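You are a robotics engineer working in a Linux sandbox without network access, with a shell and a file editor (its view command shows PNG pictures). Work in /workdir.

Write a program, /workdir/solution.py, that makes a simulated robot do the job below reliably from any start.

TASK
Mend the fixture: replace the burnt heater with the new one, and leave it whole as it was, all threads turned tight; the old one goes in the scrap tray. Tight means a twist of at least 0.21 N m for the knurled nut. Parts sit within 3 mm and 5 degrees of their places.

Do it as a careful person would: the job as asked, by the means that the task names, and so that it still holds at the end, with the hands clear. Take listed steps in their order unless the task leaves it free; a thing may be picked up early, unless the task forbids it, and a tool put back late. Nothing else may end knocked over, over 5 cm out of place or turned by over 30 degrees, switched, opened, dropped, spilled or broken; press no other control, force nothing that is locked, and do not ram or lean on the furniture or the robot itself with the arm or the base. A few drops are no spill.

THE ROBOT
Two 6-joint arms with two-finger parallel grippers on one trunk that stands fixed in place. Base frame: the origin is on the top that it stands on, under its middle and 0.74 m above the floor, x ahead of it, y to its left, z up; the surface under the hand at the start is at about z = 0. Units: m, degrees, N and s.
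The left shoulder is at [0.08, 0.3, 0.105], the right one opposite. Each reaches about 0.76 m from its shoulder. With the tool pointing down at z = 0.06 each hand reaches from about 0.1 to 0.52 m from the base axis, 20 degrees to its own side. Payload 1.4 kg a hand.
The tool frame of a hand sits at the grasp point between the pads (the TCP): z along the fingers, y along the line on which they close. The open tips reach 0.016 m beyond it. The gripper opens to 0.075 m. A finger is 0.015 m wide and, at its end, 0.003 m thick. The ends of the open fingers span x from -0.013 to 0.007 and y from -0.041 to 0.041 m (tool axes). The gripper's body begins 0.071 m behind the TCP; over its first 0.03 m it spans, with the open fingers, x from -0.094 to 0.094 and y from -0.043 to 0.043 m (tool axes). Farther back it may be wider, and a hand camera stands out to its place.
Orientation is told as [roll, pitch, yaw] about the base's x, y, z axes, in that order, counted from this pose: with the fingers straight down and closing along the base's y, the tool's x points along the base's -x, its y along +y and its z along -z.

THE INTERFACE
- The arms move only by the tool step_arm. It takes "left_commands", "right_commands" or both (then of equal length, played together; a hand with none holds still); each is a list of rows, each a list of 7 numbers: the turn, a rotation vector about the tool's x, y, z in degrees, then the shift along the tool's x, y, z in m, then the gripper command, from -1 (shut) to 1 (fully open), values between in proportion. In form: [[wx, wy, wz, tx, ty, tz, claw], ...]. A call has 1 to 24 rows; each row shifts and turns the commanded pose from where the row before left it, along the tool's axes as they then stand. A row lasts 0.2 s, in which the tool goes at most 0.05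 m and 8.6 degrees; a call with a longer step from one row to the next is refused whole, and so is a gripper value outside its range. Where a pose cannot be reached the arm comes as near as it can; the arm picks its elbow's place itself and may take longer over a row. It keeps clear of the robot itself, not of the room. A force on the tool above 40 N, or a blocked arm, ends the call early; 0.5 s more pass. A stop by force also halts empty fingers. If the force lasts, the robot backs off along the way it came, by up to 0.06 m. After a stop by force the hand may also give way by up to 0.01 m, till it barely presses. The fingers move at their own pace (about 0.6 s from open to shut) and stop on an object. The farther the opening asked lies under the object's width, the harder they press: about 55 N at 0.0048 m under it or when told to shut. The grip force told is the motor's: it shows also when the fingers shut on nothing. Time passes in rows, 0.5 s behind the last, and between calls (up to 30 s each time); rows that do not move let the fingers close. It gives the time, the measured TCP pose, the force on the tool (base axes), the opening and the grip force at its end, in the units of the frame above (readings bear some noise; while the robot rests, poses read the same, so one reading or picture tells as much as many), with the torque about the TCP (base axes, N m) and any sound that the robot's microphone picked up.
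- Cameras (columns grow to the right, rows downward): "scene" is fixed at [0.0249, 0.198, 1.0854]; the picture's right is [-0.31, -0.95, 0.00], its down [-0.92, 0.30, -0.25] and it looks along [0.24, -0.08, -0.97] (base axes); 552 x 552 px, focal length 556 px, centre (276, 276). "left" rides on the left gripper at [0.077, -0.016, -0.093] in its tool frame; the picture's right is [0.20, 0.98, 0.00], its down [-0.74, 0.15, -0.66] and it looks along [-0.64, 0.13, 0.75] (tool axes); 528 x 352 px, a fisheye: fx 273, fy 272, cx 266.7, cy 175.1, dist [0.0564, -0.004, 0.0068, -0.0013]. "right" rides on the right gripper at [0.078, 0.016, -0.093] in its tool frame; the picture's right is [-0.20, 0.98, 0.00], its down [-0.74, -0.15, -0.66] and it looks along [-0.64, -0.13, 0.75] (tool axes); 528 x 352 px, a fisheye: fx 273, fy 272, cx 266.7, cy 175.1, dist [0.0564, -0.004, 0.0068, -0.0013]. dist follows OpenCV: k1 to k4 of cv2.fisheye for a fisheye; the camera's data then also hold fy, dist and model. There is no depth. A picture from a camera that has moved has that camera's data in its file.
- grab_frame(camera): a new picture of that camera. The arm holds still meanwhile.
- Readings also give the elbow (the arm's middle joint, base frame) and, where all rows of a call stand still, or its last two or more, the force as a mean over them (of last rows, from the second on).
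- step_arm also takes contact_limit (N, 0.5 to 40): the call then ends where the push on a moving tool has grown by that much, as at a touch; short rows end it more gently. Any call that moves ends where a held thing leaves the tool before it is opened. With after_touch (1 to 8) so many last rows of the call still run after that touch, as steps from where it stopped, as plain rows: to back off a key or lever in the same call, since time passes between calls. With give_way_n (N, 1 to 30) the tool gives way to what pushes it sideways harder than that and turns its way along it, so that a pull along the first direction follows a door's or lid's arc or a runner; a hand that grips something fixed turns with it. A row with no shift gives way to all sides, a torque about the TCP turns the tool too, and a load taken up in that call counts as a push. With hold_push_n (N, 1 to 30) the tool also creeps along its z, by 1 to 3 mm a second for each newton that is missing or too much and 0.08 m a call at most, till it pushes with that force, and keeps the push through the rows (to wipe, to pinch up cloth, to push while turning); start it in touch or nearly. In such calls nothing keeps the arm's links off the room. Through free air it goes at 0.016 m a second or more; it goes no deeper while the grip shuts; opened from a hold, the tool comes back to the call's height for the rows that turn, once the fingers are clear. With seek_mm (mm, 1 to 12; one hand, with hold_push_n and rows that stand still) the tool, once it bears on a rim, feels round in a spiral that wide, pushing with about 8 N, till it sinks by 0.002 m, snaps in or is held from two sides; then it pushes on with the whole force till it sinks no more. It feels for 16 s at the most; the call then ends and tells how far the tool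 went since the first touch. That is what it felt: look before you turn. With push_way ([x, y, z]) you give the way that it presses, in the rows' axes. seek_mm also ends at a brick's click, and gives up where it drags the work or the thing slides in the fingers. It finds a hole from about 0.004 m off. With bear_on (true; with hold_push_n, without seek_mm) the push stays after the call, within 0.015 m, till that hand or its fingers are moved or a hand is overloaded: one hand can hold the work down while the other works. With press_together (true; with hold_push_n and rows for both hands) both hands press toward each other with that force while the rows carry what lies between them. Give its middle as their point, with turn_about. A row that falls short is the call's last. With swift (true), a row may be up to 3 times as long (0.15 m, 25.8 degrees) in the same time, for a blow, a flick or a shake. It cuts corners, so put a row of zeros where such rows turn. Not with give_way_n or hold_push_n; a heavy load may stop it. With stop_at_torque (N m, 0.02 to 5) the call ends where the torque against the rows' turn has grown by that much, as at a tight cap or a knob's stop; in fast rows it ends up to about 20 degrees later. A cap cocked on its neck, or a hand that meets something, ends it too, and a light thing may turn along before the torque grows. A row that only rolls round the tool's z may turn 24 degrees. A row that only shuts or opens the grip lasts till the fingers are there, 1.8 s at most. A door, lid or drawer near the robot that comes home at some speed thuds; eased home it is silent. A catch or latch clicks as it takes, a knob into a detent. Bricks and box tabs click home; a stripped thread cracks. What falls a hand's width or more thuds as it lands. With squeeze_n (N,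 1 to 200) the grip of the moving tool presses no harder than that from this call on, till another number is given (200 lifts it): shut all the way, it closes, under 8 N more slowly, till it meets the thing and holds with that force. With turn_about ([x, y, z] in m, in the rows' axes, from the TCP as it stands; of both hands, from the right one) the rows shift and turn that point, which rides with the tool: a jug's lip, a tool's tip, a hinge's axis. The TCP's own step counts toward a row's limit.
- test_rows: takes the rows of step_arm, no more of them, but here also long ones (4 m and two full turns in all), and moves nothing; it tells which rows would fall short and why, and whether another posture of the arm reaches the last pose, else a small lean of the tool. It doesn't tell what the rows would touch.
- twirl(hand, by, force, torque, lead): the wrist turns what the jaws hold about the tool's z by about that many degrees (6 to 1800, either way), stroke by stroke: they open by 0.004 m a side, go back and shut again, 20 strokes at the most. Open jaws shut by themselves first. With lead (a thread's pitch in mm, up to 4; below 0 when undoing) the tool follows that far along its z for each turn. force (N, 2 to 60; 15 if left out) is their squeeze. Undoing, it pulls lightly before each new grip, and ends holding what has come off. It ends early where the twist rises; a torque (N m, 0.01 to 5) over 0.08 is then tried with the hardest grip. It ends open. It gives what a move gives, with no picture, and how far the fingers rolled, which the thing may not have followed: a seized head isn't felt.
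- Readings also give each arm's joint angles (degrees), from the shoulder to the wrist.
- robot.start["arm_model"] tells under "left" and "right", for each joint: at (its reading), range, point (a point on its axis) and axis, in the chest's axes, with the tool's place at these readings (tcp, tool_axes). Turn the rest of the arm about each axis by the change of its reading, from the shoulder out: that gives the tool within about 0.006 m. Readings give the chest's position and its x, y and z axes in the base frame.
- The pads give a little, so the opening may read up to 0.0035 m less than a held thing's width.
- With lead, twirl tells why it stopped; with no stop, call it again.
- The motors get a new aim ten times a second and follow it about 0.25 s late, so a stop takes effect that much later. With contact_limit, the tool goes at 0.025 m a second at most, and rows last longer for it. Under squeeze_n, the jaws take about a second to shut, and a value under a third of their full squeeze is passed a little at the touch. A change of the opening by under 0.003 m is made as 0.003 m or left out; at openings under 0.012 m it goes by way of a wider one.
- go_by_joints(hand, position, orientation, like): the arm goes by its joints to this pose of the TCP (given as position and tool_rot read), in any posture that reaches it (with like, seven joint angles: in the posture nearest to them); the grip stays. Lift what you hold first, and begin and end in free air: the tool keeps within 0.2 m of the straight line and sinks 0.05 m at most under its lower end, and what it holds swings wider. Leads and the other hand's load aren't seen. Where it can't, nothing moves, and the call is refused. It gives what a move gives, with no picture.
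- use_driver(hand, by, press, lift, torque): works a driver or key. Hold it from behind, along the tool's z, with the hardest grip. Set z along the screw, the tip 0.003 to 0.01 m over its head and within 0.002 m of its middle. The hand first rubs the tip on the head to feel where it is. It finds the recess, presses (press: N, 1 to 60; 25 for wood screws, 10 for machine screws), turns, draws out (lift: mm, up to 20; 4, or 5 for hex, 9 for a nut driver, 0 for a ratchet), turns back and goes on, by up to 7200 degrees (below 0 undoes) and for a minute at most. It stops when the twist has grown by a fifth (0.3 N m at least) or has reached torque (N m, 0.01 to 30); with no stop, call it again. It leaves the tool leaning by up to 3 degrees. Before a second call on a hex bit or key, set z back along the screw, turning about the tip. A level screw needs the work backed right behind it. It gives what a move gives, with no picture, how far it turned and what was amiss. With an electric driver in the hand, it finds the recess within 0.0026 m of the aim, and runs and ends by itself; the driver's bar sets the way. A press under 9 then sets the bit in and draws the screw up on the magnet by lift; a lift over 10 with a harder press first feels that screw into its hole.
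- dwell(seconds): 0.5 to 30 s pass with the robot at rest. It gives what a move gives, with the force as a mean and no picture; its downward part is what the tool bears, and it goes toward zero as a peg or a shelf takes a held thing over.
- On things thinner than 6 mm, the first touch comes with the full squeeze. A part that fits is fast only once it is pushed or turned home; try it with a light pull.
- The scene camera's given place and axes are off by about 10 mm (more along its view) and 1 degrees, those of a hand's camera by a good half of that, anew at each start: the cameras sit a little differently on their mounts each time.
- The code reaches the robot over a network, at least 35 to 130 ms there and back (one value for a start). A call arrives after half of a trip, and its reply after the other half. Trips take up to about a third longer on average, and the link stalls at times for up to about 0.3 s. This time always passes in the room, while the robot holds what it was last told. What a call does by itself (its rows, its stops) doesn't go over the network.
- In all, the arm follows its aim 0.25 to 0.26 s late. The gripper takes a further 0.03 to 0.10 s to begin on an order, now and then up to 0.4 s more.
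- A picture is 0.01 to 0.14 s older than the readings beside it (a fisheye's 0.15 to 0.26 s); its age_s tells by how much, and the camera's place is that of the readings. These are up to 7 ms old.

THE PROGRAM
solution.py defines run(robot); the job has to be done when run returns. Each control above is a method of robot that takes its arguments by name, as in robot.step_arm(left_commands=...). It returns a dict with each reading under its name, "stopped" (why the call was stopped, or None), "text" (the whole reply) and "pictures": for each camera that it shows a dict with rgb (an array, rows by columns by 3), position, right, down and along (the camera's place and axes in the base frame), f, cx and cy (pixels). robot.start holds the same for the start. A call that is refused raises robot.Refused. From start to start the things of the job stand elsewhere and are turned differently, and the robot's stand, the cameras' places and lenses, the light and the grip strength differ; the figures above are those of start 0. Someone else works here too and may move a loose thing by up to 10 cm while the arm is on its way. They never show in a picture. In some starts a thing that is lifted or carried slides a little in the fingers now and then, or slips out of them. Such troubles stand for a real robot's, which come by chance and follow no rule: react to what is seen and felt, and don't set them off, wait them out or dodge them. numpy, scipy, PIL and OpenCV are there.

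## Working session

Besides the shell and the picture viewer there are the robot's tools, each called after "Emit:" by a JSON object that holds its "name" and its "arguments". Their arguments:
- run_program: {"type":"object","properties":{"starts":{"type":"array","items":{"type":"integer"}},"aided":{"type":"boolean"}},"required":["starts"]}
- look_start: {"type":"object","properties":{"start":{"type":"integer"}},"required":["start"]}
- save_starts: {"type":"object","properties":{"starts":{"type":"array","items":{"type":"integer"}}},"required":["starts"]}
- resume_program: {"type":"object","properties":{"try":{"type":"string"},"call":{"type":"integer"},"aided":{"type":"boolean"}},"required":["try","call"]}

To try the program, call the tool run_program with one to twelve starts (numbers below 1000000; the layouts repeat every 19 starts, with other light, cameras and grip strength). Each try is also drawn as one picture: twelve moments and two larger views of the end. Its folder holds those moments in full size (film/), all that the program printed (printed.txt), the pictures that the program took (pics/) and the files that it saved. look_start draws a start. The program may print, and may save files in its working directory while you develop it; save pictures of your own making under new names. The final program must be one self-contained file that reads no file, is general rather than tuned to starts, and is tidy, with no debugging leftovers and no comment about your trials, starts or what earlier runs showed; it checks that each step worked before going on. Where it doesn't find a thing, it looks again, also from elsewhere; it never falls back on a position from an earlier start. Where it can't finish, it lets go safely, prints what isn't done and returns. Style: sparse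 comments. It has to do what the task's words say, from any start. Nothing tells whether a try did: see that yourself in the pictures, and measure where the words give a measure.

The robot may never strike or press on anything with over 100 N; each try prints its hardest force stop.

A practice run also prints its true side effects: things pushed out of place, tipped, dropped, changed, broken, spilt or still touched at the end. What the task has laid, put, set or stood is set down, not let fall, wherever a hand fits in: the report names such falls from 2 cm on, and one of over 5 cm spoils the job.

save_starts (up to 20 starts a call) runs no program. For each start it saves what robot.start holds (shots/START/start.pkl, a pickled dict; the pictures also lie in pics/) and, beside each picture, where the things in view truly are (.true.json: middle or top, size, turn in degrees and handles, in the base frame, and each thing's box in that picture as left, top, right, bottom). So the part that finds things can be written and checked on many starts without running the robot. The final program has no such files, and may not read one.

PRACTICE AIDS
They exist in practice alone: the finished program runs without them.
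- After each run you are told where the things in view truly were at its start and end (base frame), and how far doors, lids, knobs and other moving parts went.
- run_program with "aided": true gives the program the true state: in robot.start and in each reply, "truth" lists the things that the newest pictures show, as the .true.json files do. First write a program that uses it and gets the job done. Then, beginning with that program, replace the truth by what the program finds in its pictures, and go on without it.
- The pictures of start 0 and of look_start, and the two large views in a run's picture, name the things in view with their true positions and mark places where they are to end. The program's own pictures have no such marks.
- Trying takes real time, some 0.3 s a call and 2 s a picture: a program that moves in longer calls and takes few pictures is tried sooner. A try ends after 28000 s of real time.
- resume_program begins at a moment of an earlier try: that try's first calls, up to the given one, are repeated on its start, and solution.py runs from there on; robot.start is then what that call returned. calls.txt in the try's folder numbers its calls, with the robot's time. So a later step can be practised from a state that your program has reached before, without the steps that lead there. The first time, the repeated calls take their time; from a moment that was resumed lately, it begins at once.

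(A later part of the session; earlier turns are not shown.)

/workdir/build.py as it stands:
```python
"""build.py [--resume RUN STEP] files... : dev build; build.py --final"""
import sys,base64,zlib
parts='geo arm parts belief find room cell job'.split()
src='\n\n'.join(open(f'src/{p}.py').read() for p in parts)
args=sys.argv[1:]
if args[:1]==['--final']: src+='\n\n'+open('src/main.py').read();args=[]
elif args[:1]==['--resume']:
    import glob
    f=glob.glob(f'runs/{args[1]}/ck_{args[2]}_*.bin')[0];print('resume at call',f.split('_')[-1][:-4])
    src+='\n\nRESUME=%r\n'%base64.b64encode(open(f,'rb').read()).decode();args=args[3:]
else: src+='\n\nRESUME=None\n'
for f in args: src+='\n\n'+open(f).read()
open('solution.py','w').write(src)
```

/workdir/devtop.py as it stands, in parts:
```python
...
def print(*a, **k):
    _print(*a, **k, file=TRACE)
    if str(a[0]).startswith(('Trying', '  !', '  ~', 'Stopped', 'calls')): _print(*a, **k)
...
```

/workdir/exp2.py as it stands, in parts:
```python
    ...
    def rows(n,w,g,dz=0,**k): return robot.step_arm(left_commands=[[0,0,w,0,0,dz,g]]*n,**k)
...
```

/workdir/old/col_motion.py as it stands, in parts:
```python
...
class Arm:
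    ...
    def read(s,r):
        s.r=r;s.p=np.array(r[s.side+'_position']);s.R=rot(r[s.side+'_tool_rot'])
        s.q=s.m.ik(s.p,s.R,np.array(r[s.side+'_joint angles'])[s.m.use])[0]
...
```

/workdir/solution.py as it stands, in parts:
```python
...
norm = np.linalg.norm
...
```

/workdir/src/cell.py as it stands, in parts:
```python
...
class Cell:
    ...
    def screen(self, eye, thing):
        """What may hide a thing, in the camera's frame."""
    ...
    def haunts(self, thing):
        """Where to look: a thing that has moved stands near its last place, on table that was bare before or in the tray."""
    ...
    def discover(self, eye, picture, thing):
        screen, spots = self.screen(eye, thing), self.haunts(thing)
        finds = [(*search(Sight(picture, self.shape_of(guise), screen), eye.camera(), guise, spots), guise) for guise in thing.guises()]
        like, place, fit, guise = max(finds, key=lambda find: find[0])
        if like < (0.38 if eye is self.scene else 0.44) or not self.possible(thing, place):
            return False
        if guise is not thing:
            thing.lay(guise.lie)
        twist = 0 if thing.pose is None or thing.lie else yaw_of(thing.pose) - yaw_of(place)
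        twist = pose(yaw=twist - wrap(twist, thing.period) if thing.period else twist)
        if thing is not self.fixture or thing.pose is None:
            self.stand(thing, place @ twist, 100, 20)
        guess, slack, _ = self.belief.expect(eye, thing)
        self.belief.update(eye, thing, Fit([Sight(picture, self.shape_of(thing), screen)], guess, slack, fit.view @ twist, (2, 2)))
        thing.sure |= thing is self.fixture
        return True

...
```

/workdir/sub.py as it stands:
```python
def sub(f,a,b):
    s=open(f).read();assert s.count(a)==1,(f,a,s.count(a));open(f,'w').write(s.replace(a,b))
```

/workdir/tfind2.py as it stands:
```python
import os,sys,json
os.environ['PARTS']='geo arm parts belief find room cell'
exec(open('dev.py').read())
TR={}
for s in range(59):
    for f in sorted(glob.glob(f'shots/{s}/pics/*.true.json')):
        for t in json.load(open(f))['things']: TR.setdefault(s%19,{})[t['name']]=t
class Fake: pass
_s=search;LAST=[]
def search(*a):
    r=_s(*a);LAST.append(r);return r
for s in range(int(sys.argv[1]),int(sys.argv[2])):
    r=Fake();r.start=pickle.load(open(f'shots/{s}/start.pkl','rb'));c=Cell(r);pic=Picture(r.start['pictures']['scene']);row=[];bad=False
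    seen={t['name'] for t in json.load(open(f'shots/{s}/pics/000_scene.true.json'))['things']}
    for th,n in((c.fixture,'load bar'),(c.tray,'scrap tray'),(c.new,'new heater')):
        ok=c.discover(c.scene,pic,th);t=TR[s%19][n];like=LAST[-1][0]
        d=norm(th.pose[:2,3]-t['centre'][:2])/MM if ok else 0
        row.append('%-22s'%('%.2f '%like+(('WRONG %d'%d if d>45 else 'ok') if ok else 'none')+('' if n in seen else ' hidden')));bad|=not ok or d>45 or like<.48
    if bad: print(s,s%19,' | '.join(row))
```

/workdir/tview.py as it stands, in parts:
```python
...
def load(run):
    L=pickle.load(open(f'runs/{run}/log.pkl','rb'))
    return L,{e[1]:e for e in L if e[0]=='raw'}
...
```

```bash
cd /workdir && python3 - <<'E'
import pickle,numpy as np
for o in pickle.load(open('S1.pkl','rb')):
    if o['like']>=(0.38 if o['cam']=='scene' else 0.44) and not 0<=o['err']<25: print(o['run'],o['call'],o['name'],o['cam'],'lie',o['lie'],np.round(o['likes'],2),o['place'].round(3),o['truth'])
E
```

```text
037_start3002 1 new heater scene lie 0 [0.49] [ 0.219 -0.166] ([0.244, -0.161, 0.014], 0)
037_start3005 47 new heater right lie 2 [0.   0.03 0.84] [ 0.255 -0.483] []
037_start3007 74 new heater left lie 2 [0.03 0.26 0.54] [0.319 0.545] []
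038_start3002 1 new heater scene lie 0 [0.49] [ 0.219 -0.165] ([0.244, -0.161, 0.014], 0)
038_start3023 290 burnt heater scene lie 0 [0.63 0.42] [0.139 0.079] []
038_start3024 426 new heater scene lie 1 [0.02 0.42 0.  ] [ 0.167 -0.512] ([0.117, -0.609, 0.016], 90)
038_start3024 438 new heater scene lie 1 [0.02 0.43 0.  ] [ 0.167 -0.512] []
038_start3024 443 new heater scene lie 1 [0.02 0.42 0.  ] [ 0.167 -0.512] ([0.117, -0.609, 0.016], 90)
038_start3026 335 burnt heater scene lie 1 [0.36 0.39] [ 0.264 -0.323] ([0.325, 0.138, 0.028], 90)
038_start3026 349 burnt heater scene lie 1 [0.36 0.38] [ 0.264 -0.324] ([0.325, 0.138, 0.028], 90)
038_start3026 398 burnt heater scene lie 1 [0.36 0.39] [ 0.263 -0.327] ([0.325, 0.138, 0.028], 90)
038_start3029 334 new heater left lie 1 [0.52 0.52 0.39] [ 0.169 -0.427] ([0.238, -0.358, 0.02], 90)
038_start3029 361 new heater left lie 1 [0.5  0.54 0.39] [ 0.165 -0.392] ([0.238, -0.358, 0.02], 90)
038_start3029 389 new heater left lie 1 [0.45 0.54 0.27] [ 0.166 -0.372] ([0.238, -0.358, 0.02], 90)
038_start3029 417 new heater left lie 1 [0.49 0.53 0.34] [ 0.165 -0.372] ([0.238, -0.358, 0.02], 90)
038_start3029 445 new heater left lie 1 [0.51 0.56 0.41] [ 0.164 -0.368] ([0.238, -0.358, 0.02], 90)
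038_start3029 473 new heater left lie 1 [0.48 0.53 0.28] [ 0.161 -0.349] ([0.238, -0.358, 0.02], 90)
038_start3029 501 new heater left lie 1 [0.47 0.53 0.38] [ 0.163 -0.364] ([0.238, -0.358, 0.02], 90)
038_start3029 529 new heater left lie 1 [0.47 0.52 0.26] [ 0.162 -0.353] ([0.238, -0.358, 0.02], 90)
```

```bash
cd /workdir && cat > t.py <<'E'
from sub import sub
sub('src/cell.py','''        screen, spots = self.screen(eye, thing), self.haunts(thing)
''','''        screen, spots = self.screen(eye, thing), self.haunts(thing)
        if eye in self.arms and thing is not self.fixture:
            spots = spots[norm(spots[:, :2] - eye.base, axis=1) < 0.55]
''')
E
PYTHONPATH=. python3 t.py; python3 build.py --final && python3 - <<'E'
import ast,re,collections
src=open('/workdir/solution.py').read();T=ast.parse(src)
names=collections.Counter(re.findall(r'[A-Za-z_]\w*',src))
for n in ast.walk(T):
    if isinstance(n,(ast.FunctionDef,ast.ClassDef)) and names[n.name]<2: print('unused def',n.name)
    if isinstance(n,ast.Name) and isinstance(n.ctx,ast.Store) and names[n.id]<2: print('unused name',n.id)
    if isinstance(n,ast.Attribute) and isinstance(n.ctx,ast.Store) and names[n.attr]<2: print('unused attr',n.attr)
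    if isinstance(n,ast.FunctionDef):
        used={x.id for x in ast.walk(n) if isinstance(x,ast.Name) and isinstance(x.ctx,ast.Load)}
        for a in n.args.args:
            if a.arg not in used and a.arg!='self': print('unused arg',n.name,a.arg)
        for x in ast.walk(n):
            if isinstance(x,ast.Name) and isinstance(x.ctx,ast.Store) and x.id not in used and x.id!='_': print('unused local',n.name,x.id)
print(len(src.splitlines()),'lines; longest',max(map(len,src.splitlines())),'; over 140:',sum(len(l)>140 for l in src.splitlines()))
print([l for l in src.splitlines() if 'print(' in l or 'open(' in l])
E
python3 tfind2.py 2000 2025 | tail -8
```

```text
unused def run
unused def __add__
1691 lines; longest 158 ; over 140: 9
['                print("Trying again:", mishap)', '        print("The fixture is mended.")', '        print(f"Stopped: {trouble}. Not done: {\', \'.join(step[0] for step in steps)}.")', '            print(f"The hands aren\'t clear: {trouble}.")']
2003 8 0.59 ok                | 0.27 none              | 0.10 none             
2008 13 0.53 ok                | 0.40 ok                | 0.45 ok               
2009 14 0.64 ok                | 0.78 ok                | 0.48 ok               
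2017 3 0.61 ok                | 0.74 ok                | 0.27 none             
2018 4 0.63 ok                | 0.35 none              | 0.52 ok               
2022 8 0.61 ok                | 0.44 ok                | 0.50 ok               
2024 10 0.28 none              | 0.67 ok                | 0.21 none             
```

Emit:
{"name": "run_program", "arguments": {"starts": [4000,4001,4002,4003,4004,4005,4006,4007,4008,4009,4010,4011]}}

```text
start 4000: the program ran to its end; ended at 1338 s after 750 calls; force stops 0; side effects: none; picture: runs/039_start4000/film.png
truly, at the start (base frame, m): new heater middle [0.24, -0.108, 0.014], turned -178.0 degrees; sample heat sink middle [0.35, 0.05, 0.059], turned -90.0 degrees; load bar middle [0.35, 0.05, 0.079], turned -90.0 degrees; knurled nut middle [0.35, 0.13, 0.097], turned -90.0 degrees; knurled nut middle [0.35, -0.03, 0.097], turned -90.0 degrees; mend scrap top [0.34, -0.157, 0.004], turned -180.0 degrees; scrap tray middle [0.34, -0.157, 0.014], turned -180.0 degrees; fixture leaflet middle [0.588, 0.202, 0.133], turned -83.0 degrees; wipe carton middle [0.615, -0.39, 0.055], turned -94.0 degrees; solder spool middle [0.64, 0.54, 0.02], turned -70.0 degrees
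truly, at the end (base frame, m): sample heat sink middle [0.35, 0.05, 0.06], turned -90.0 degrees; load bar middle [0.35, 0.051, 0.079], turned -90.0 degrees; knurled nut middle [0.35, 0.13, 0.097], turned -21.0 degrees; knurled nut middle [0.35, -0.03, 0.097], turned 21.0 degrees; burnt heater middle [0.338, -0.157, 0.018], turned 91.0 degrees; mend scrap top [0.34, -0.157, 0.004], turned -180.0 degrees; scrap tray middle [0.34, -0.157, 0.014], turned -180.0 degrees; fixture leaflet middle [0.588, 0.202, 0.133], turned -83.0 degrees; wipe carton middle [0.615, -0.39, 0.055], turned -94.0 degrees; solder spool middle [0.64, 0.54, 0.02], turned -70.0 degrees
The fixture is mended.

start 4001: the program ran to its end; ended at 1254 s after 690 calls; force stops 0; side effects: none; picture: runs/039_start4001/film.png
truly, at the start (base frame, m): new heater middle [0.277, -0.011, 0.014], turned -149.0 degrees; sample heat sink middle [0.35, 0.15, 0.059], turned -90.0 degrees; load bar middle [0.35, 0.15, 0.079], turned -90.0 degrees; knurled nut middle [0.35, 0.23, 0.097], turned -90.0 degrees; knurled nut middle [0.35, 0.07, 0.097], turned -90.0 degrees; mend scrap top [0.255, -0.16, 0.004], turned -8.0 degrees; fixture leaflet middle [0.571, 0.287, 0.133], turned -88.0 degrees; wipe carton middle [0.615, -0.29, 0.055], turned -94.0 degrees; scrap tray middle [0.255, -0.16, 0.014], turned -8.0 degrees; solder spool middle [0.64, 0.64, 0.02], turned -70.0 degrees
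truly, at the end (base frame, m): sample heat sink middle [0.35, 0.15, 0.06], turned -90.0 degrees; load bar middle [0.35, 0.15, 0.079], turned -90.0 degrees; knurled nut middle [0.35, 0.23, 0.097], turned -10.0 degrees; knurled nut middle [0.35, 0.07, 0.097], turned 1.0 degrees; burnt heater middle [0.253, -0.161, 0.018], turned 82.0 degrees; mend scrap top [0.255, -0.16, 0.004], turned -8.0 degrees; scrap tray middle [0.255, -0.16, 0.014], turned -8.0 degrees; fixture leaflet middle [0.571, 0.287, 0.133], turned -88.0 degrees; wipe carton middle [0.615, -0.29, 0.055], turned -94.0 degrees
The fixture is mended.

start 4002: the program ran to its end; ended at 1349 s after 769 calls; force stops 0; side effects: none; picture: runs/039_start4002/film.png
truly, at the start (base frame, m): new heater middle [0.108, -0.047, 0.014], turned 0.0 degrees; sample heat sink middle [0.35, 0.05, 0.059], turned -90.0 degrees; load bar middle [0.35, 0.05, 0.079], turned -90.0 degrees; knurled nut middle [0.35, 0.13, 0.097], turned -90.0 degrees; knurled nut middle [0.35, -0.03, 0.097], turned -90.0 degrees; mend scrap top [0.4, -0.205, 0.004], turned -90.0 degrees; scrap tray middle [0.4, -0.205, 0.014], turned -90.0 degrees; fixture leaflet middle [0.582, 0.155, 0.133], turned -92.0 degrees; wipe carton middle [0.615, -0.39, 0.055], turned -94.0 degrees
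truly, at the end (base frame, m): new heater middle [0.351, 0.051, 0.032], turned 90.0 degrees; sample heat sink middle [0.35, 0.051, 0.06], turned -90.0 degrees; load bar middle [0.35, 0.051, 0.079], turned -90.0 degrees; knurled nut middle [0.35, 0.13, 0.097], turned -8.0 degrees; knurled nut middle [0.35, -0.03, 0.097], turned 19.0 degrees; burnt heater middle [0.403, -0.206, 0.018], turned 91.0 degrees; mend scrap top [0.4, -0.205, 0.004], turned -90.0 degrees; scrap tray middle [0.4, -0.205, 0.014], turned -90.0 degrees; fixture leaflet middle [0.582, 0.155, 0.133], turned -92.0 degrees; wipe carton middle [0.615, -0.39, 0.055], turned -94.0 degrees
The fixture is mended.

start 4003: the program ran to its end; ended at 1184 s after 668 calls; force stops 0; side effects: none; picture: runs/039_start4003/film.png
truly, at the start (base frame, m): new heater middle [0.259, -0.414, 0.014], turned 122.0 degrees; sample heat sink middle [0.3, -0.25, 0.059], turned -90.0 degrees; load bar middle [0.3, -0.25, 0.079], turned -90.0 degrees; knurled nut middle [0.3, -0.17, 0.097], turned -90.0 degrees; knurled nut middle [0.3, -0.33, 0.097], turned -90.0 degrees; mend scrap top [0.35, -0.505, 0.004], turned -90.0 degrees; solder spool middle [0.59, 0.24, 0.02], turned -70.0 degrees; scrap tray middle [0.35, -0.505, 0.014], turned -90.0 degrees; fixture leaflet middle [0.514, -0.098, 0.133], turned -81.0 degrees
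truly, at the end (base frame, m): new heater middle [0.3, -0.25, 0.032], turned -180.0 degrees; sample heat sink middle [0.3, -0.25, 0.06], turned -90.0 degrees; load bar middle [0.3, -0.251, 0.079], turned -90.0 degrees; knurled nut middle [0.3, -0.17, 0.097], turned -48.0 degrees; knurled nut middle [0.3, -0.33, 0.097], turned 9.0 degrees; burnt heater middle [0.351, -0.504, 0.018], turned -89.0 degrees; mend scrap top [0.35, -0.505, 0.004], turned -90.0 degrees; solder spool middle [0.59, 0.24, 0.02], turned -70.0 degrees; scrap tray middle [0.35, -0.505, 0.014], turned -90.0 degrees; fixture leaflet middle [0.514, -0.098, 0.133], turned -81.0 degrees
The fixture is mended.

start 4004: the program ran to its end; ended at 1450 s after 819 calls; force stops 0; side effects: none; picture: runs/039_start4004/film.png
truly, at the start (base frame, m): new heater middle [0.343, -0.027, 0.014], turned 21.0 degrees; sample heat sink middle [0.35, 0.15, 0.059], turned -90.0 degrees; load bar middle [0.35, 0.15, 0.079], turned -90.0 degrees; knurled nut middle [0.35, 0.23, 0.097], turned -90.0 degrees; knurled nut middle [0.35, 0.07, 0.097], turned -90.0 degrees; mend scrap top [0.182, -0.108, 0.004], turned -157.0 degrees; wipe carton middle [0.615, -0.29, 0.055], turned -94.0 degrees; fixture leaflet middle [0.582, 0.138, 0.133], turned -87.0 degrees; scrap tray middle [0.182, -0.108, 0.014], turned -157.0 degrees; solder spool middle [0.64, 0.64, 0.02], turned -70.0 degrees
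truly, at the end (base frame, m): sample heat sink middle [0.35, 0.15, 0.06], turned -91.0 degrees; load bar middle [0.35, 0.151, 0.079], turned -90.0 degrees; knurled nut middle [0.35, 0.23, 0.097], turned -111.0 degrees; knurled nut middle [0.35, 0.07, 0.097], turned 9.0 degrees; burnt heater middle [0.179, -0.11, 0.018], turned 23.0 degrees; mend scrap top [0.182, -0.108, 0.004], turned -157.0 degrees; scrap tray middle [0.182, -0.108, 0.014], turned -157.0 degrees; fixture leaflet middle [0.582, 0.138, 0.133], turned -87.0 degrees; wipe carton middle [0.615, -0.29, 0.055], turned -94.0 degrees
Trying again: the burnt heater wasn't where expected
Trying again: the nut's thread hasn't caught
The fixture is mended.

start 4005: the program ran to its end; ended at 1221 s after 698 calls; force stops 0; side effects: none; picture: runs/039_start4005/film.png
truly, at the start (base frame, m): new heater middle [0.168, -0.108, 0.014], turned -178.0 degrees; sample heat sink middle [0.35, 0.05, 0.059], turned -90.0 degrees; load bar middle [0.35, 0.05, 0.079], turned -90.0 degrees; knurled nut middle [0.35, 0.13, 0.097], turned -90.0 degrees; knurled nut middle [0.35, -0.03, 0.097], turned -90.0 degrees; mend scrap top [0.342, -0.158, 0.004], turned 102.0 degrees; fixture leaflet middle [0.554, 0.187, 0.133], turned -79.0 degrees; scrap tray middle [0.342, -0.158, 0.014], turned 102.0 degrees; wipe carton middle [0.615, -0.39, 0.055], turned -94.0 degrees
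truly, at the end (base frame, m): sample heat sink middle [0.35, 0.05, 0.06], turned -90.0 degrees; load bar middle [0.35, 0.051, 0.079], turned -90.0 degrees; knurled nut middle [0.35, 0.13, 0.097], turned -25.0 degrees; knurled nut middle [0.35, -0.03, 0.097], turned 21.0 degrees; burnt heater middle [0.344, -0.158, 0.018], turned 103.0 degrees; mend scrap top [0.342, -0.158, 0.004], turned 102.0 degrees; scrap tray middle [0.342, -0.158, 0.014], turned 102.0 degrees; fixture leaflet middle [0.554, 0.187, 0.133], turned -79.0 degrees; wipe carton middle [0.615, -0.39, 0.055], turned -94.0 degrees
The fixture is mended.

start 4006: the program ran to its end; ended at 1091 s after 617 calls; force stops 0; side effects: none; picture: runs/039_start4006/film.png
truly, at the start (base frame, m): new heater middle [0.267, -0.476, 0.014], turned 145.0 degrees; sample heat sink middle [0.35, -0.25, 0.059], turned -90.0 degrees; load bar middle [0.35, -0.25, 0.079], turned -90.0 degrees; knurled nut middle [0.35, -0.17, 0.097], turned -90.0 degrees; knurled nut middle [0.35, -0.33, 0.097], turned -90.0 degrees; mend scrap top [0.4, -0.505, 0.004], turned -90.0 degrees; scrap tray middle [0.4, -0.505, 0.014], turned -90.0 degrees; fixture leaflet middle [0.562, -0.106, 0.133], turned -78.0 degrees; solder spool middle [0.64, 0.24, 0.02], turned -70.0 degrees
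truly, at the end (base frame, m): sample heat sink middle [0.35, -0.25, 0.06], turned -89.0 degrees; load bar middle [0.349, -0.25, 0.079], turned -90.0 degrees; knurled nut middle [0.35, -0.17, 0.097], turned -22.0 degrees; knurled nut middle [0.35, -0.33, 0.097], turned 13.0 degrees; burnt heater middle [0.403, -0.502, 0.018], turned -89.0 degrees; mend scrap top [0.4, -0.505, 0.004], turned -90.0 degrees; solder spool middle [0.64, 0.24, 0.02], turned -70.0 degrees; scrap tray middle [0.4, -0.505, 0.014], turned -90.0 degrees; fixture leaflet middle [0.562, -0.106, 0.133], turned -78.0 degrees
The fixture is mended.

start 4007: the program ran to its end; ended at 1136 s after 635 calls; force stops 0; side effects: none; picture: runs/039_start4007/film.png
truly, at the start (base frame, m): new heater middle [0.162, -0.497, 0.014], turned -44.0 degrees; sample heat sink middle [0.35, -0.2, 0.059], turned -90.0 degrees; load bar middle [0.35, -0.2, 0.079], turned -90.0 degrees; knurled nut middle [0.35, -0.12, 0.097], turned -90.0 degrees; knurled nut middle [0.35, -0.28, 0.097], turned -90.0 degrees; mend scrap top [0.325, -0.473, 0.004], turned 91.0 degrees; scrap tray middle [0.325, -0.473, 0.014], turned 91.0 degrees; fixture leaflet middle [0.571, -0.14, 0.133], turned -79.0 degrees; solder spool middle [0.64, 0.29, 0.02], turned -70.0 degrees; wipe carton middle [0.615, -0.64, 0.055], turned -94.0 degrees
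truly, at the end (base frame, m): sample heat sink middle [0.35, -0.2, 0.06], turned -90.0 degrees; load bar middle [0.35, -0.2, 0.079], turned -90.0 degrees; knurled nut middle [0.35, -0.12, 0.097], turned -23.0 degrees; knurled nut middle [0.35, -0.28, 0.097], turned 41.0 degrees; burnt heater middle [0.324, -0.472, 0.018], turned -89.0 degrees; mend scrap top [0.325, -0.473, 0.004], turned 91.0 degrees; scrap tray middle [0.325, -0.473, 0.014], turned 91.0 degrees; solder spool middle [0.64, 0.29, 0.02], turned -70.0 degrees; fixture leaflet middle [0.571, -0.14, 0.133], turned -79.0 degrees
The fixture is mended.

start 4008: the program ran to its end; ended at 1133 s after 638 calls; force stops 0; side effects: none; picture: runs/039_start4008/film.png
truly, at the start (base frame, m): new heater middle [0.402, -0.381, 0.014], turned -102.0 degrees; sample heat sink middle [0.318, -0.035, 0.059], turned -45.0 degrees; load bar middle [0.318, -0.035, 0.079], turned -45.0 degrees; knurled nut middle [0.262, 0.021, 0.097], turned -45.0 degrees; knurled nut middle [0.375, -0.092, 0.097], turned -45.0 degrees; burnt heater middle [0.318, -0.035, 0.032], turned -45.0 degrees; mend scrap top [0.406, -0.211, 0.004], turned 90.0 degrees; scrap tray middle [0.406, -0.211, 0.014], turned 90.0 degrees; fixture leaflet middle [0.479, 0.142, 0.133], turned -43.0 degrees; solder spool middle [0.177, 0.516, 0.02], turned -25.0 degrees; wipe carton middle [0.817, -0.159, 0.055], turned -49.0 degrees
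truly, at the end (base frame, m): new heater middle [0.318, -0.036, 0.032], turned -45.0 degrees; sample heat sink middle [0.318, -0.036, 0.06], turned -45.0 degrees; load bar middle [0.319, -0.036, 0.079], turned -45.0 degrees; knurled nut middle [0.262, 0.021, 0.097], turned 31.0 degrees; knurled nut middle [0.375, -0.092, 0.097], turned 74.0 degrees; burnt heater middle [0.406, -0.212, 0.018], turned -89.0 degrees; mend scrap top [0.406, -0.211, 0.004], turned 90.0 degrees; scrap tray middle [0.406, -0.211, 0.014], turned 90.0 degrees; fixture leaflet middle [0.479, 0.142, 0.133], turned -43.0 degrees; solder spool middle [0.177, 0.516, 0.02], turned -25.0 degrees
The fixture is mended.

start 4009: the program ran to its end; ended at 1206 s after 681 calls; force stops 0; side effects: none; picture: runs/039_start4009/film.png
truly, at the start (base frame, m): new heater middle [0.244, -0.161, 0.014], turned -27.0 degrees; sample heat sink middle [0.35, 0.15, 0.059], turned -90.0 degrees; load bar middle [0.35, 0.15, 0.079], turned -90.0 degrees; knurled nut middle [0.35, 0.23, 0.097], turned -90.0 degrees; knurled nut middle [0.35, 0.07, 0.097], turned -90.0 degrees; mend scrap top [0.214, -0.025, 0.004], turned 80.0 degrees; fixture leaflet middle [0.57, 0.286, 0.133], turned -94.0 degrees; wipe carton middle [0.615, -0.29, 0.055], turned -94.0 degrees; scrap tray middle [0.214, -0.025, 0.014], turned 80.0 degrees; solder spool middle [0.64, 0.64, 0.02], turned -70.0 degrees
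truly, at the end (base frame, m): sample heat sink middle [0.35, 0.151, 0.06], turned -90.0 degrees; load bar middle [0.35, 0.151, 0.079], turned -90.0 degrees; knurled nut middle [0.35, 0.23, 0.097], turned -41.0 degrees; knurled nut middle [0.35, 0.07, 0.097], turned 25.0 degrees; burnt heater middle [0.213, -0.021, 0.018], turned 170.0 degrees; mend scrap top [0.214, -0.025, 0.004], turned 80.0 degrees; fixture leaflet middle [0.57, 0.286, 0.133], turned -94.0 degrees; scrap tray middle [0.214, -0.025, 0.014], turned 80.0 degrees; wipe carton middle [0.615, -0.29, 0.055], turned -94.0 degrees
Trying again: the nut wasn't where expected
The fixture is mended.

start 4010: the program ran to its end; ended at 1363 s after 787 calls; force stops 0; side effects: none; picture: runs/039_start4010/film.png
truly, at the start (base frame, m): new heater middle [0.2, 0.065, 0.014], turned -98.0 degrees; sample heat sink middle [0.35, 0.15, 0.059], turned -90.0 degrees; load bar middle [0.35, 0.15, 0.079], turned -90.0 degrees; knurled nut middle [0.35, 0.23, 0.097], turned -90.0 degrees; knurled nut middle [0.35, 0.07, 0.097], turned -90.0 degrees; fixture leaflet middle [0.595, 0.189, 0.133], turned -88.0 degrees; wipe carton middle [0.615, -0.29, 0.055], turned -94.0 degrees; scrap tray middle [0.222, -0.133, 0.014], turned -82.0 degrees; solder spool middle [0.64, 0.64, 0.02], turned -70.0 degrees
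truly, at the end (base frame, m): sample heat sink middle [0.35, 0.15, 0.06], turned -90.0 degrees; load bar middle [0.349, 0.15, 0.079], turned -90.0 degrees; knurled nut middle [0.35, 0.23, 0.097], turned -22.0 degrees; knurled nut middle [0.35, 0.07, 0.097], turned 6.0 degrees; burnt heater middle [0.219, -0.135, 0.018], turned 98.0 degrees; mend scrap top [0.222, -0.133, 0.004], turned -82.0 degrees; scrap tray middle [0.222, -0.133, 0.014], turned -82.0 degrees; fixture leaflet middle [0.595, 0.189, 0.133], turned -88.0 degrees; wipe carton middle [0.615, -0.29, 0.055], turned -94.0 degrees
Trying again: stopped in row 6 (left hand): the held thing left the tool; the commanded pose is now the measured one
The fixture is mended.

start 4011: the program ran to its end; ended at 1255 s after 713 calls; force stops 0; side effects: none; picture: runs/039_start4011/film.png
truly, at the start (base frame, m): new heater middle [0.132, -0.037, 0.014], turned 103.0 degrees; sample heat sink middle [0.3, 0.1, 0.059], turned -90.0 degrees; load bar middle [0.3, 0.1, 0.079], turned -90.0 degrees; knurled nut middle [0.3, 0.18, 0.097], turned -90.0 degrees; knurled nut middle [0.3, 0.02, 0.097], turned -90.0 degrees; mend scrap top [0.35, -0.155, 0.004], turned -90.0 degrees; fixture leaflet middle [0.511, 0.162, 0.133], turned -84.0 degrees; wipe carton middle [0.565, -0.34, 0.055], turned -94.0 degrees; scrap tray middle [0.35, -0.155, 0.014], turned -90.0 degrees; solder spool middle [0.59, 0.59, 0.02], turned -70.0 degrees
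truly, at the end (base frame, m): sample heat sink middle [0.3, 0.1, 0.06], turned -90.0 degrees; load bar middle [0.299, 0.1, 0.079], turned -90.0 degrees; knurled nut middle [0.3, 0.18, 0.097], turned -17.0 degrees; knurled nut middle [0.3, 0.02, 0.097], turned 10.0 degrees; burnt heater middle [0.348, -0.155, 0.018], turned 180.0 degrees; mend scrap top [0.35, -0.155, 0.004], turned -90.0 degrees; scrap tray middle [0.35, -0.155, 0.014], turned -90.0 degrees; fixture leaflet middle [0.511, 0.162, 0.133], turned -84.0 degrees; wipe carton middle [0.565, -0.34, 0.055], turned -94.0 degrees
The fixture is mended.
```

```bash
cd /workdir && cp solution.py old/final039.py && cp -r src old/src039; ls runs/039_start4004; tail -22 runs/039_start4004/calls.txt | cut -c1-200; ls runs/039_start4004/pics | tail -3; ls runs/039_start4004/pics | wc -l
```

```text
calls.txt
film
film.png
pics
printed.txt
solution.py
798 1420.1 s step_arm
799 1420.2 s grab_frame
800 1421.8 s step_arm
801 1421.9 s grab_frame
802 1423.0 s step_arm
803 1424.4 s step_arm
804 1426.6 s step_arm
805 1426.7 s grab_frame
806 1428.3 s step_arm
807 1429.7 s step_arm
808 1433.5 s step_arm
809 1433.6 s grab_frame
810 1435.2 s step_arm
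811 1436.7 s step_arm
812 1438.5 s step_arm
813 1440.4 s step_arm
814 1441.6 s step_arm
815 1442.6 s step_arm
816 1444.8 s step_arm
817 1444.9 s grab_frame
818 1446.8 s step_arm
819 1450.3 s step_arm
867_left.png
876_left.json
876_left.png
300
```

View /workdir/runs/039_start4010/film.png

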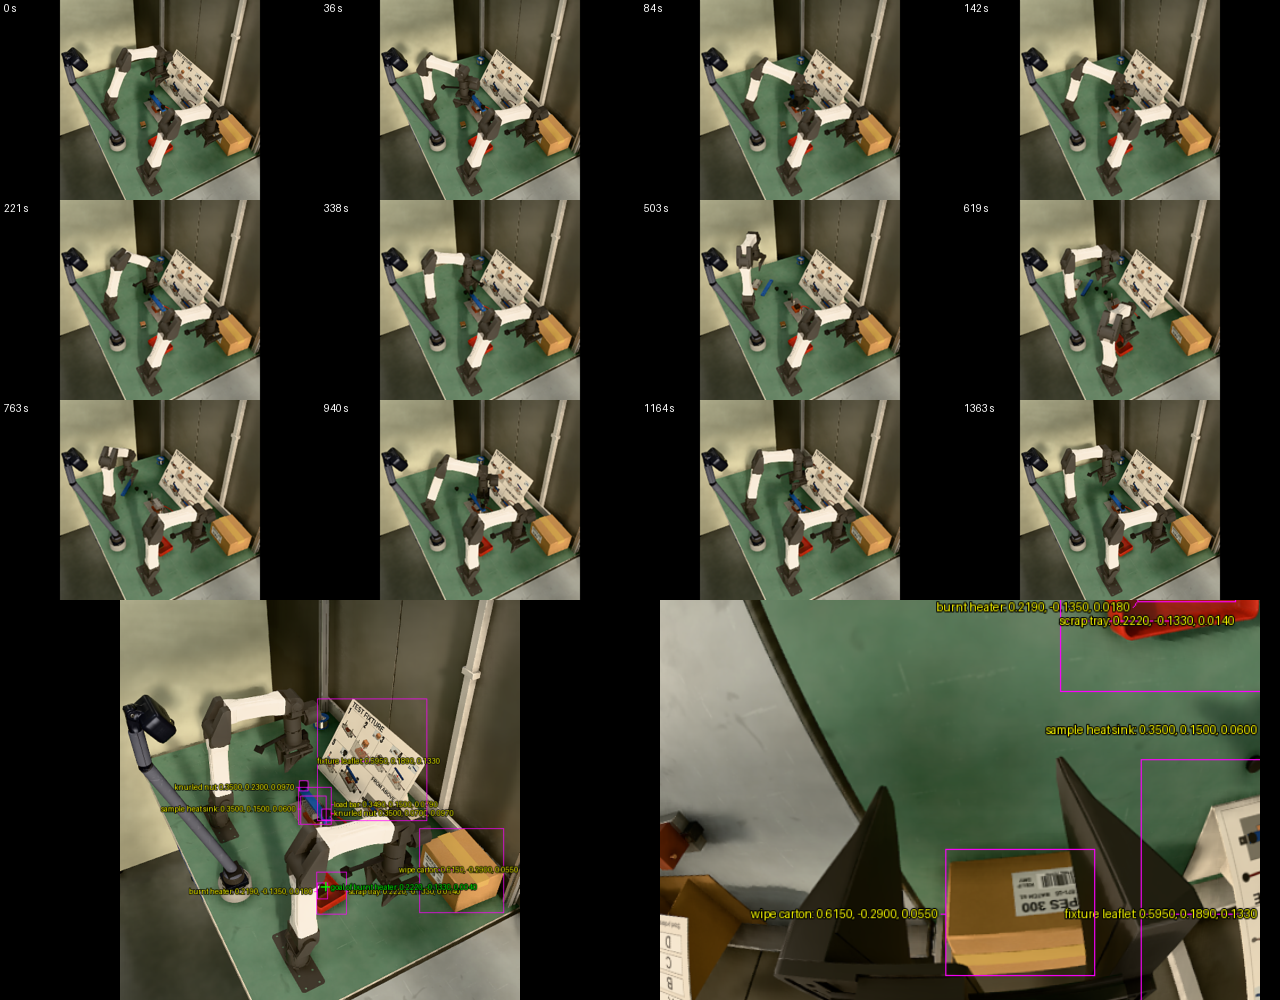

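```bash
cd /workdir && cat > solution.py <<'E'
def run(robot):
    def show(tag, r):
        print(tag, r['left_tool_rot'], 'Tz', r['left_torque'][2], 'gap', r['left_finger_gap'], r.get('stopped'))
    def nuts():
        r = robot.grab_frame(camera='left')
        print('   ', [(t['centre'], t['yaw']) for t in r['truth'] if 'nut' in t['name']])
    show('start', robot.start); nuts()
    for step in (-3, -3, -3, -3, -3, -3, 3, 3, 3, 3, 3, 3, 3, 3):
        show(step, robot.step_arm(left_commands=[[0, 0, step, 0, 0, 0, -1]] + [[0, 0, 0, 0, 0, 0, -1]] * 2)); nuts()
E
tail -130 runs/039_start4004/calls.txt | awk '{printf "%s:%.1f%s ", $1, $2-p, substr($4,1,1); p=$2}'
```

```text
690:1206.5s 691:1.4s 692:1.4s 693:1.4s 694:1.4s 695:0.1g 696:1.9s 697:1.5s 698:1.4s 699:1.4s 700:2.0s 701:4.2s 702:2.2s 703:1.2s 704:1.3s 705:1.0s 706:2.2s 707:1.0s 708:1.5s 709:4.2s 710:0.1g 711:1.6s 712:0.1g 713:1.1s 714:1.4s 715:1.4s 716:2.3s 717:0.1g 718:1.4s 719:1.4s 720:0.9s 721:3.0s 722:0.1g 723:1.1s 724:4.7s 725:1.0s 726:4.6s 727:1.5s 728:4.7s 729:1.0s 730:4.6s 731:1.0s 732:4.6s 733:1.5s 734:4.6s 735:0.1g 736:1.6s 737:1.4s 738:1.0s 739:4.6s 740:1.4s 741:4.7s 742:1.5s 743:4.6s 744:1.5s 745:4.6s 746:1.0s 747:4.6s 748:1.4s 749:4.7s 750:0.1g 751:1.6s 752:1.4s 753:1.0s 754:4.7s 755:1.0s 756:4.6s 757:1.0s 758:3.8s 759:1.9s 760:1.8s 761:1.8s 762:1.8s 763:1.4s 764:4.7s 765:1.4s 766:1.4s 767:1.0s 768:1.8s 769:1.8s 770:1.8s 771:1.9s 772:1.8s 773:1.8s 774:1.8s 775:1.8s 776:1.8s 777:1.8s 778:1.8s 779:1.9s 780:1.8s 781:1.8s 782:1.8s 783:1.0s 784:4.5s 785:0.1g 786:1.6s 787:1.4s 788:1.4s 789:1.0s 790:1.9s 791:1.8s 792:1.2s 793:1.0s 794:2.2s 795:0.1g 796:2.2s 797:3.8s 798:3.6s 799:0.1g 800:1.6s 801:0.1g 802:1.1s 803:1.4s 804:2.2s 805:0.1g 806:1.6s 807:1.4s 808:3.8s 809:0.1g 810:1.6s 811:1.5s 812:1.8s 813:1.9s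 814:1.2s 815:1.0s 816:2.2s 817:0.1g 818:1.9s 819:3.5s 
```

Emit:
{"name": "resume_program", "arguments": {"try": "039_start4004", "call": 813, "aided": true}}

```text
start 4004: the program ran to its end; ended at 1459 s after 29 calls; force stops 0; side effects: mend nut1 is still touched; picture: runs/040_start4004/film.png
truly, at the start (base frame, m): new heater middle [0.343, -0.027, 0.014], turned 21.0 degrees; sample heat sink middle [0.35, 0.15, 0.059], turned -90.0 degrees; load bar middle [0.35, 0.15, 0.079], turned -90.0 degrees; knurled nut middle [0.35, 0.23, 0.097], turned -90.0 degrees; knurled nut middle [0.35, 0.07, 0.097], turned -90.0 degrees; mend scrap top [0.182, -0.108, 0.004], turned -157.0 degrees; wipe carton middle [0.615, -0.29, 0.055], turned -94.0 degrees; fixture leaflet middle [0.582, 0.138, 0.133], turned -87.0 degrees; scrap tray middle [0.182, -0.108, 0.014], turned -157.0 degrees; solder spool middle [0.64, 0.64, 0.02], turned -70.0 degrees
truly, at the end (base frame, m): sample heat sink middle [0.35, 0.15, 0.06], turned -91.0 degrees; load bar middle [0.35, 0.151, 0.079], turned -90.0 degrees; knurled nut middle [0.35, 0.23, 0.097], turned -111.0 degrees; knurled nut middle [0.35, 0.07, 0.097], turned 5.0 degrees; burnt heater middle [0.179, -0.11, 0.018], turned 23.0 degrees; mend scrap top [0.182, -0.108, 0.004], turned -157.0 degrees; fixture leaflet middle [0.582, 0.138, 0.133], turned -87.0 degrees; scrap tray middle [0.182, -0.108, 0.014], turned -157.0 degrees; wipe carton middle [0.615, -0.29, 0.055], turned -94.0 degrees
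start [2.3, -1.7, 50.0] Tz 0.5 gap 0.0288 None
    [([0.35, 0.23, 0.097], -111.0), ([0.35, 0.07, 0.097], 10.0)]
-3 [2.3, -1.7, 49.9] Tz 0.02 gap 0.0288 None
    [([0.35, 0.23, 0.097], -111.0), ([0.35, 0.07, 0.097], 9.0)]
-3 [2.4, -1.8, 50.7] Tz -0.23 gap 0.0288 None
    [([0.35, 0.23, 0.097], -111.0), ([0.35, 0.07, 0.097], 10.0)]
-3 [2.4, -2.0, 52.5] Tz -0.32 gap 0.0288 None
    [([0.35, 0.23, 0.097], -111.0), ([0.35, 0.07, 0.097], 12.0)]
-3 [2.5, -2.2, 55.7] Tz -0.34 gap 0.0288 None
    [([0.35, 0.23, 0.097], -111.0), ([0.35, 0.07, 0.097], 15.0)]
-3 [2.3, -2.3, 59.2] Tz -0.34 gap 0.0288 None
    [([0.35, 0.23, 0.097], -111.0), ([0.35, 0.07, 0.097], 19.0)]
-3 [2.3, -2.4, 62.2] Tz -0.32 gap 0.0288 None
    [([0.35, 0.23, 0.097], -111.0), ([0.35, 0.07, 0.097], 21.0)]
3 [2.3, -2.4, 62.2] Tz 0.05 gap 0.0288 None
    [([0.35, 0.23, 0.097], -111.0), ([0.35, 0.07, 0.097], 22.0)]
3 [2.3, -2.4, 61.5] Tz 0.28 gap 0.0288 None
    [([0.35, 0.23, 0.097], -111.0), ([0.35, 0.07, 0.097], 21.0)]
3 [2.2, -2.3, 59.5] Tz 0.42 gap 0.0288 None
    [([0.35, 0.23, 0.097], -111.0), ([0.35, 0.07, 0.097], 19.0)]
3 [2.3, -2.2, 55.9] Tz 0.47 gap 0.0288 None
    [([0.35, 0.23, 0.097], -111.0), ([0.35, 0.07, 0.097], 16.0)]
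3 [2.3, -2.0, 53.0] Tz 0.43 gap 0.0288 None
    [([0.35, 0.23, 0.097], -111.0), ([0.35, 0.07, 0.097], 13.0)]
3 [2.5, -1.8, 49.8] Tz 0.48 gap 0.0288 None
    [([0.35, 0.23, 0.097], -111.0), ([0.35, 0.07, 0.097], 10.0)]
3 [2.7, -1.6, 46.9] Tz 0.52 gap 0.0288 None
    [([0.35, 0.23, 0.097], -111.0), ([0.35, 0.07, 0.097], 7.0)]
3 [2.6, -1.5, 45.1] Tz 0.53 gap 0.0288 None
    [([0.35, 0.23, 0.097], -111.0), ([0.35, 0.07, 0.097], 5.0)]
```

```bash
cd /workdir && cp old/final039.py solution.py && cat > ttwist.py <<'E'
import pickle,glob,numpy as np,os
np.set_printoptions(precision=2,suppress=True,linewidth=200)
for d in sorted(glob.glob('runs/0[23]*')):
    if not os.path.exists(d+'/log.pkl') or not glob.glob(d+'/ck_12_*'): continue
    L=[e for e in pickle.load(open(d+'/log.pkl','rb')) if e[0]=='call' and e[2]=='step_arm']
    ck={int(f.split('_')[-2]):int(f.split('_')[-1][:-4]) for f in glob.glob(d+'/ck_*')}
    if 10 not in ck: continue
    free={1:[],-1:[]};held={1:[],-1:[]};ends={}
    for _,n,_,kw,out in L:
        side='left' if 'left_commands' in kw else 'right';rows=np.array(kw[side+'_commands']);w=rows[:,2].sum()
        if not kw.get('swift') or abs(w)<8: continue
        tz=out[side+'_torque'][2];shut=rows[0,6]==-1
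        if not shut: free[int(np.sign(w))].append(tz)
        elif abs(w)>150: held[int(np.sign(w))].append(tz)
        if shut and w>0:
            for s in (10,11):
                if ck[s]<n<=ck[s+1]: ends.setdefault(s,[]).append(tz)
    print(d[5:],'free back %.2f±%.2f  free fwd %.2f±%.2f  running fwd %.2f'%(np.mean(free[-1]),np.std(free[-1]),np.mean(free[1]),np.std(free[1]),np.median(held[1])),'| 2nd',np.array(ends[10][-3:]),'1st',np.array(ends[11][-3:]))
E
python3 ttwist.py
```

```text
021_start22 free back -0.07±0.02  free fwd 0.06±0.02  running fwd 0.10 | 2nd [0.33 0.49 0.67] 1st [0.6]
021_start31 free back -0.06±0.02  free fwd 0.06±0.02  running fwd 0.10 | 2nd [0.18 0.34 0.46] 1st [0.47 0.65]
021_start40 free back -0.07±0.01  free fwd 0.07±0.02  running fwd 0.11 | 2nd [0.22 0.34 0.49] 1st [0.5]
021_start51 free back -0.05±0.02  free fwd 0.05±0.01  running fwd 0.08 | 2nd [0.26 0.43 0.57] 1st [0.54]
021_start56 free back -0.06±0.02  free fwd 0.07±0.02  running fwd 0.10 | 2nd [0.25 0.35 0.55] 1st [0.44 0.73]
021_start60 free back -0.06±0.02  free fwd 0.05±0.02  running fwd 0.10 | 2nd [0.27 0.42 0.58] 1st [0.54]
021_start61 free back -0.06±0.02  free fwd 0.05±0.02  running fwd 0.09 | 2nd [0.23 0.36 0.5 ] 1st [0.48 0.64]
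021_start62 free back -0.07±0.02  free fwd 0.07±0.02  running fwd 0.10 | 2nd [0.27 0.41 0.49] 1st [0.57]
021_start63 free back -0.06±0.02  free fwd 0.05±0.01  running fwd 0.07 | 2nd [0.27 0.41 0.54] 1st [0.53]
021_start64 free back -0.06±0.02  free fwd 0.06±0.02  running fwd 0.09 | 2nd [0.36 0.47 0.69] 1st [0.6]
021_start66 free back -0.08±0.03  free fwd 0.07±0.02  running fwd 0.10 | 2nd [0.25 0.38 0.54] 1st [0.53]
026_start65 free back -0.07±0.02  free fwd 0.09±0.02  running fwd 0.11 | 2nd [0.25 0.39 0.58] 1st [0.56]
026_start67 free back -0.07±0.02  free fwd 0.06±0.02  running fwd 0.10 | 2nd [0.31 0.42 0.61] 1st [0.57]
026_start68 free back -0.07±0.02  free fwd 0.07±0.02  running fwd 0.09 | 2nd [0.29 0.43 0.58] 1st [0.54]
026_start69 free back -0.05±0.02  free fwd 0.06±0.03  running fwd 0.10 | 2nd [0.24 0.44 0.52] 1st [0.53]
026_start70 free back -0.05±0.02  free fwd 0.06±0.02  running fwd 0.10 | 2nd [0.27 0.45 0.57] 1st [0.53]
026_start71 free back -0.06±0.02  free fwd 0.06±0.02  running fwd 0.08 | 2nd [0.24 0.36 0.54] 1st [0.51]
026_start72 free back -0.07±0.02  free fwd 0.07±0.02  running fwd 0.11 | 2nd [0.29 0.41 0.6 ] 1st [0.5]
026_start73 free back -0.07±0.02  free fwd 0.07±0.02  running fwd 0.10 | 2nd [0.17 0.35 0.51] 1st [0.49]
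026_start74 free back -0.07±0.03  free fwd 0.06±0.02  running fwd 0.10 | 2nd [0.24 0.37 0.55] 1st [0.5  0.67]
026_start75 free back -0.07±0.02  free fwd 0.08±0.02  running fwd 0.10 | 2nd [0.28 0.41 0.57] 1st [0.54]
026_start76 free back -0.05±0.02  free fwd 0.05±0.03  running fwd 0.07 | 2nd [0.21 0.33 0.49] 1st [0.5]
026_start77 free back -0.07±0.02  free fwd 0.07±0.02  running fwd 0.11 | 2nd [0.21 0.39 0.51] 1st [0.55]
028_start1008 free back -0.07±0.02  free fwd 0.07±0.02  running fwd 0.10 | 2nd [0.22 0.39 0.53] 1st [0.55]
028_start1012 free back -0.07±0.02  free fwd 0.07±0.02  running fwd 0.10 | 2nd [0.22 0.32 0.48] 1st [0.46 0.62]
028_start1013 free back -0.05±0.02  free fwd 0.05±0.02  running fwd 0.08 | 2nd [0.35 0.49 0.65] 1st [0.64]
028_start1014 free back -0.07±0.02  free fwd 0.06±0.02  running fwd 0.09 | 2nd [0.28 0.43 0.61] 1st [0.49]
028_start1015 free back -0.08±0.02  free fwd 0.08±0.02  running fwd 0.11 | 2nd [0.17 0.28 0.45] 1st [0.44 0.63]
028_start1016 free back -0.07±0.02  free fwd 0.07±0.02  running fwd 0.10 | 2nd [0.26 0.4  0.61] 1st [0.56]
028_start1017 free back -0.06±0.02  free fwd 0.06±0.02  running fwd 0.10 | 2nd [0.21 0.38 0.55] 1st [0.49]
028_start1018 free back -0.07±0.02  free fwd 0.07±0.02  running fwd 0.11 | 2nd [0.33 0.46 0.65] 1st [0.56]
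028_start1019 free back -0.06±0.02  free fwd 0.07±0.02  running fwd 0.10 | 2nd [0.28 0.44 0.6 ] 1st [0.55]
028_start1020 free back -0.05±0.02  free fwd 0.05±0.02  running fwd 0.09 | 2nd [0.28 0.41 0.56] 1st [0.55]
028_start1021 free back -0.07±0.02  free fwd 0.05±0.01  running fwd 0.09 | 2nd [0.21 0.4  0.58] 1st [0.54]
028_start1022 free back -0.06±0.02  free fwd 0.07±0.02  running fwd 0.12 | 2nd [0.24 0.34 0.47] 1st [0.52]
034_start2003 free back -0.07±0.02  free fwd 0.09±0.02  running fwd 0.12 | 2nd [0.3  0.41 0.6 ] 1st [0.6]
034_start2024 free back -0.08±0.02  free fwd 0.06±0.02  running fwd 0.10 | 2nd [0.18 0.35 0.5 ] 1st [0.48]
034_start2032 free back -0.07±0.01  free fwd 0.07±0.02  running fwd 0.10 | 2nd [0.23 0.32 0.5 ] 1st [0.49]
034_start2033 free back -0.05±0.02  free fwd 0.05±0.01  running fwd 0.08 | 2nd [0.22 0.34 0.49] 1st [0.47]
034_start2035 free back -0.08±0.02  free fwd 0.07±0.02  running fwd 0.11 | 2nd [0.35 0.45 0.6 ] 1st [0.5]
034_start2049 free back -0.06±0.02  free fwd 0.07±0.02  running fwd 0.09 | 2nd [0.23 0.38 0.55] 1st [0.46 0.62]
034_start2065 free back -0.05±0.02  free fwd 0.05±0.01  running fwd 0.09 | 2nd [0.22 0.37 0.54] 1st [0.48]
034_start2079 free back -0.08±0.02  free fwd 0.08±0.02  running fwd 0.11 | 2nd [0.29 0.42 0.64] 1st [0.58]
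034_start2081 free back -0.06±0.02  free fwd 0.06±0.02  running fwd 0.10 | 2nd [0.25 0.36 0.51] 1st [0.53]
034_start2094 free back -0.06±0.02  free fwd 0.07±0.02  running fwd 0.09 | 2nd [0.22 0.36 0.53] 1st [0.43]
034_start2097 free back -0.06±0.02  free fwd 0.06±0.02  running fwd 0.10 | 2nd [0.13 0.29 0.44] 1st [0.48]
035_start2052 free back -0.05±0.02  free fwd nan±nan  running fwd 0.08 | 2nd [0.27 0.39 0.58] 1st [0.55]
numpy/_core/fromnumeric.py:3860: RuntimeWarning: Mean of empty slice.
  return _methods._mean(a, axis=axis, dtype=dtype,
numpy/_core/_methods.py:144: RuntimeWarning: invalid value encountered in scalar divide
  ret = ret.dtype.type(ret / rcount)
numpy/_core/_methods.py:222: RuntimeWarning: Degrees of freedom <= 0 for slice
  ret = _var(a, axis=axis, dtype=dtype, out=out, ddof=ddof,
numpy/_core/_methods.py:180: RuntimeWarning: invalid value encountered in divide
  arrmean = um.true_divide(arrmean, div, out=arrmean,
numpy/_core/_methods.py:214: RuntimeWarning: invalid value encountered in scalar divide
  ret = ret.dtype.type(ret / rcount)
```

```bash
cd /workdir && cmp solution.py runs/039_start4000/solution.py && echo same && grep -n "#" solution.py | cut -c1-170
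```

```text
same
25:# Geometry
179:# Pictures
288:# A shape in a picture; screen is what may hide it, frame what its pose is told in, both in the camera's frame
368:# Arms
641:# The things, in mm, each with its origin under its middle; x runs along the bar
756:# What is where
835:# Finding things
927:# Where there is room
1035:# Seeing and going
1288:# Handling parts
1512:# The job
```

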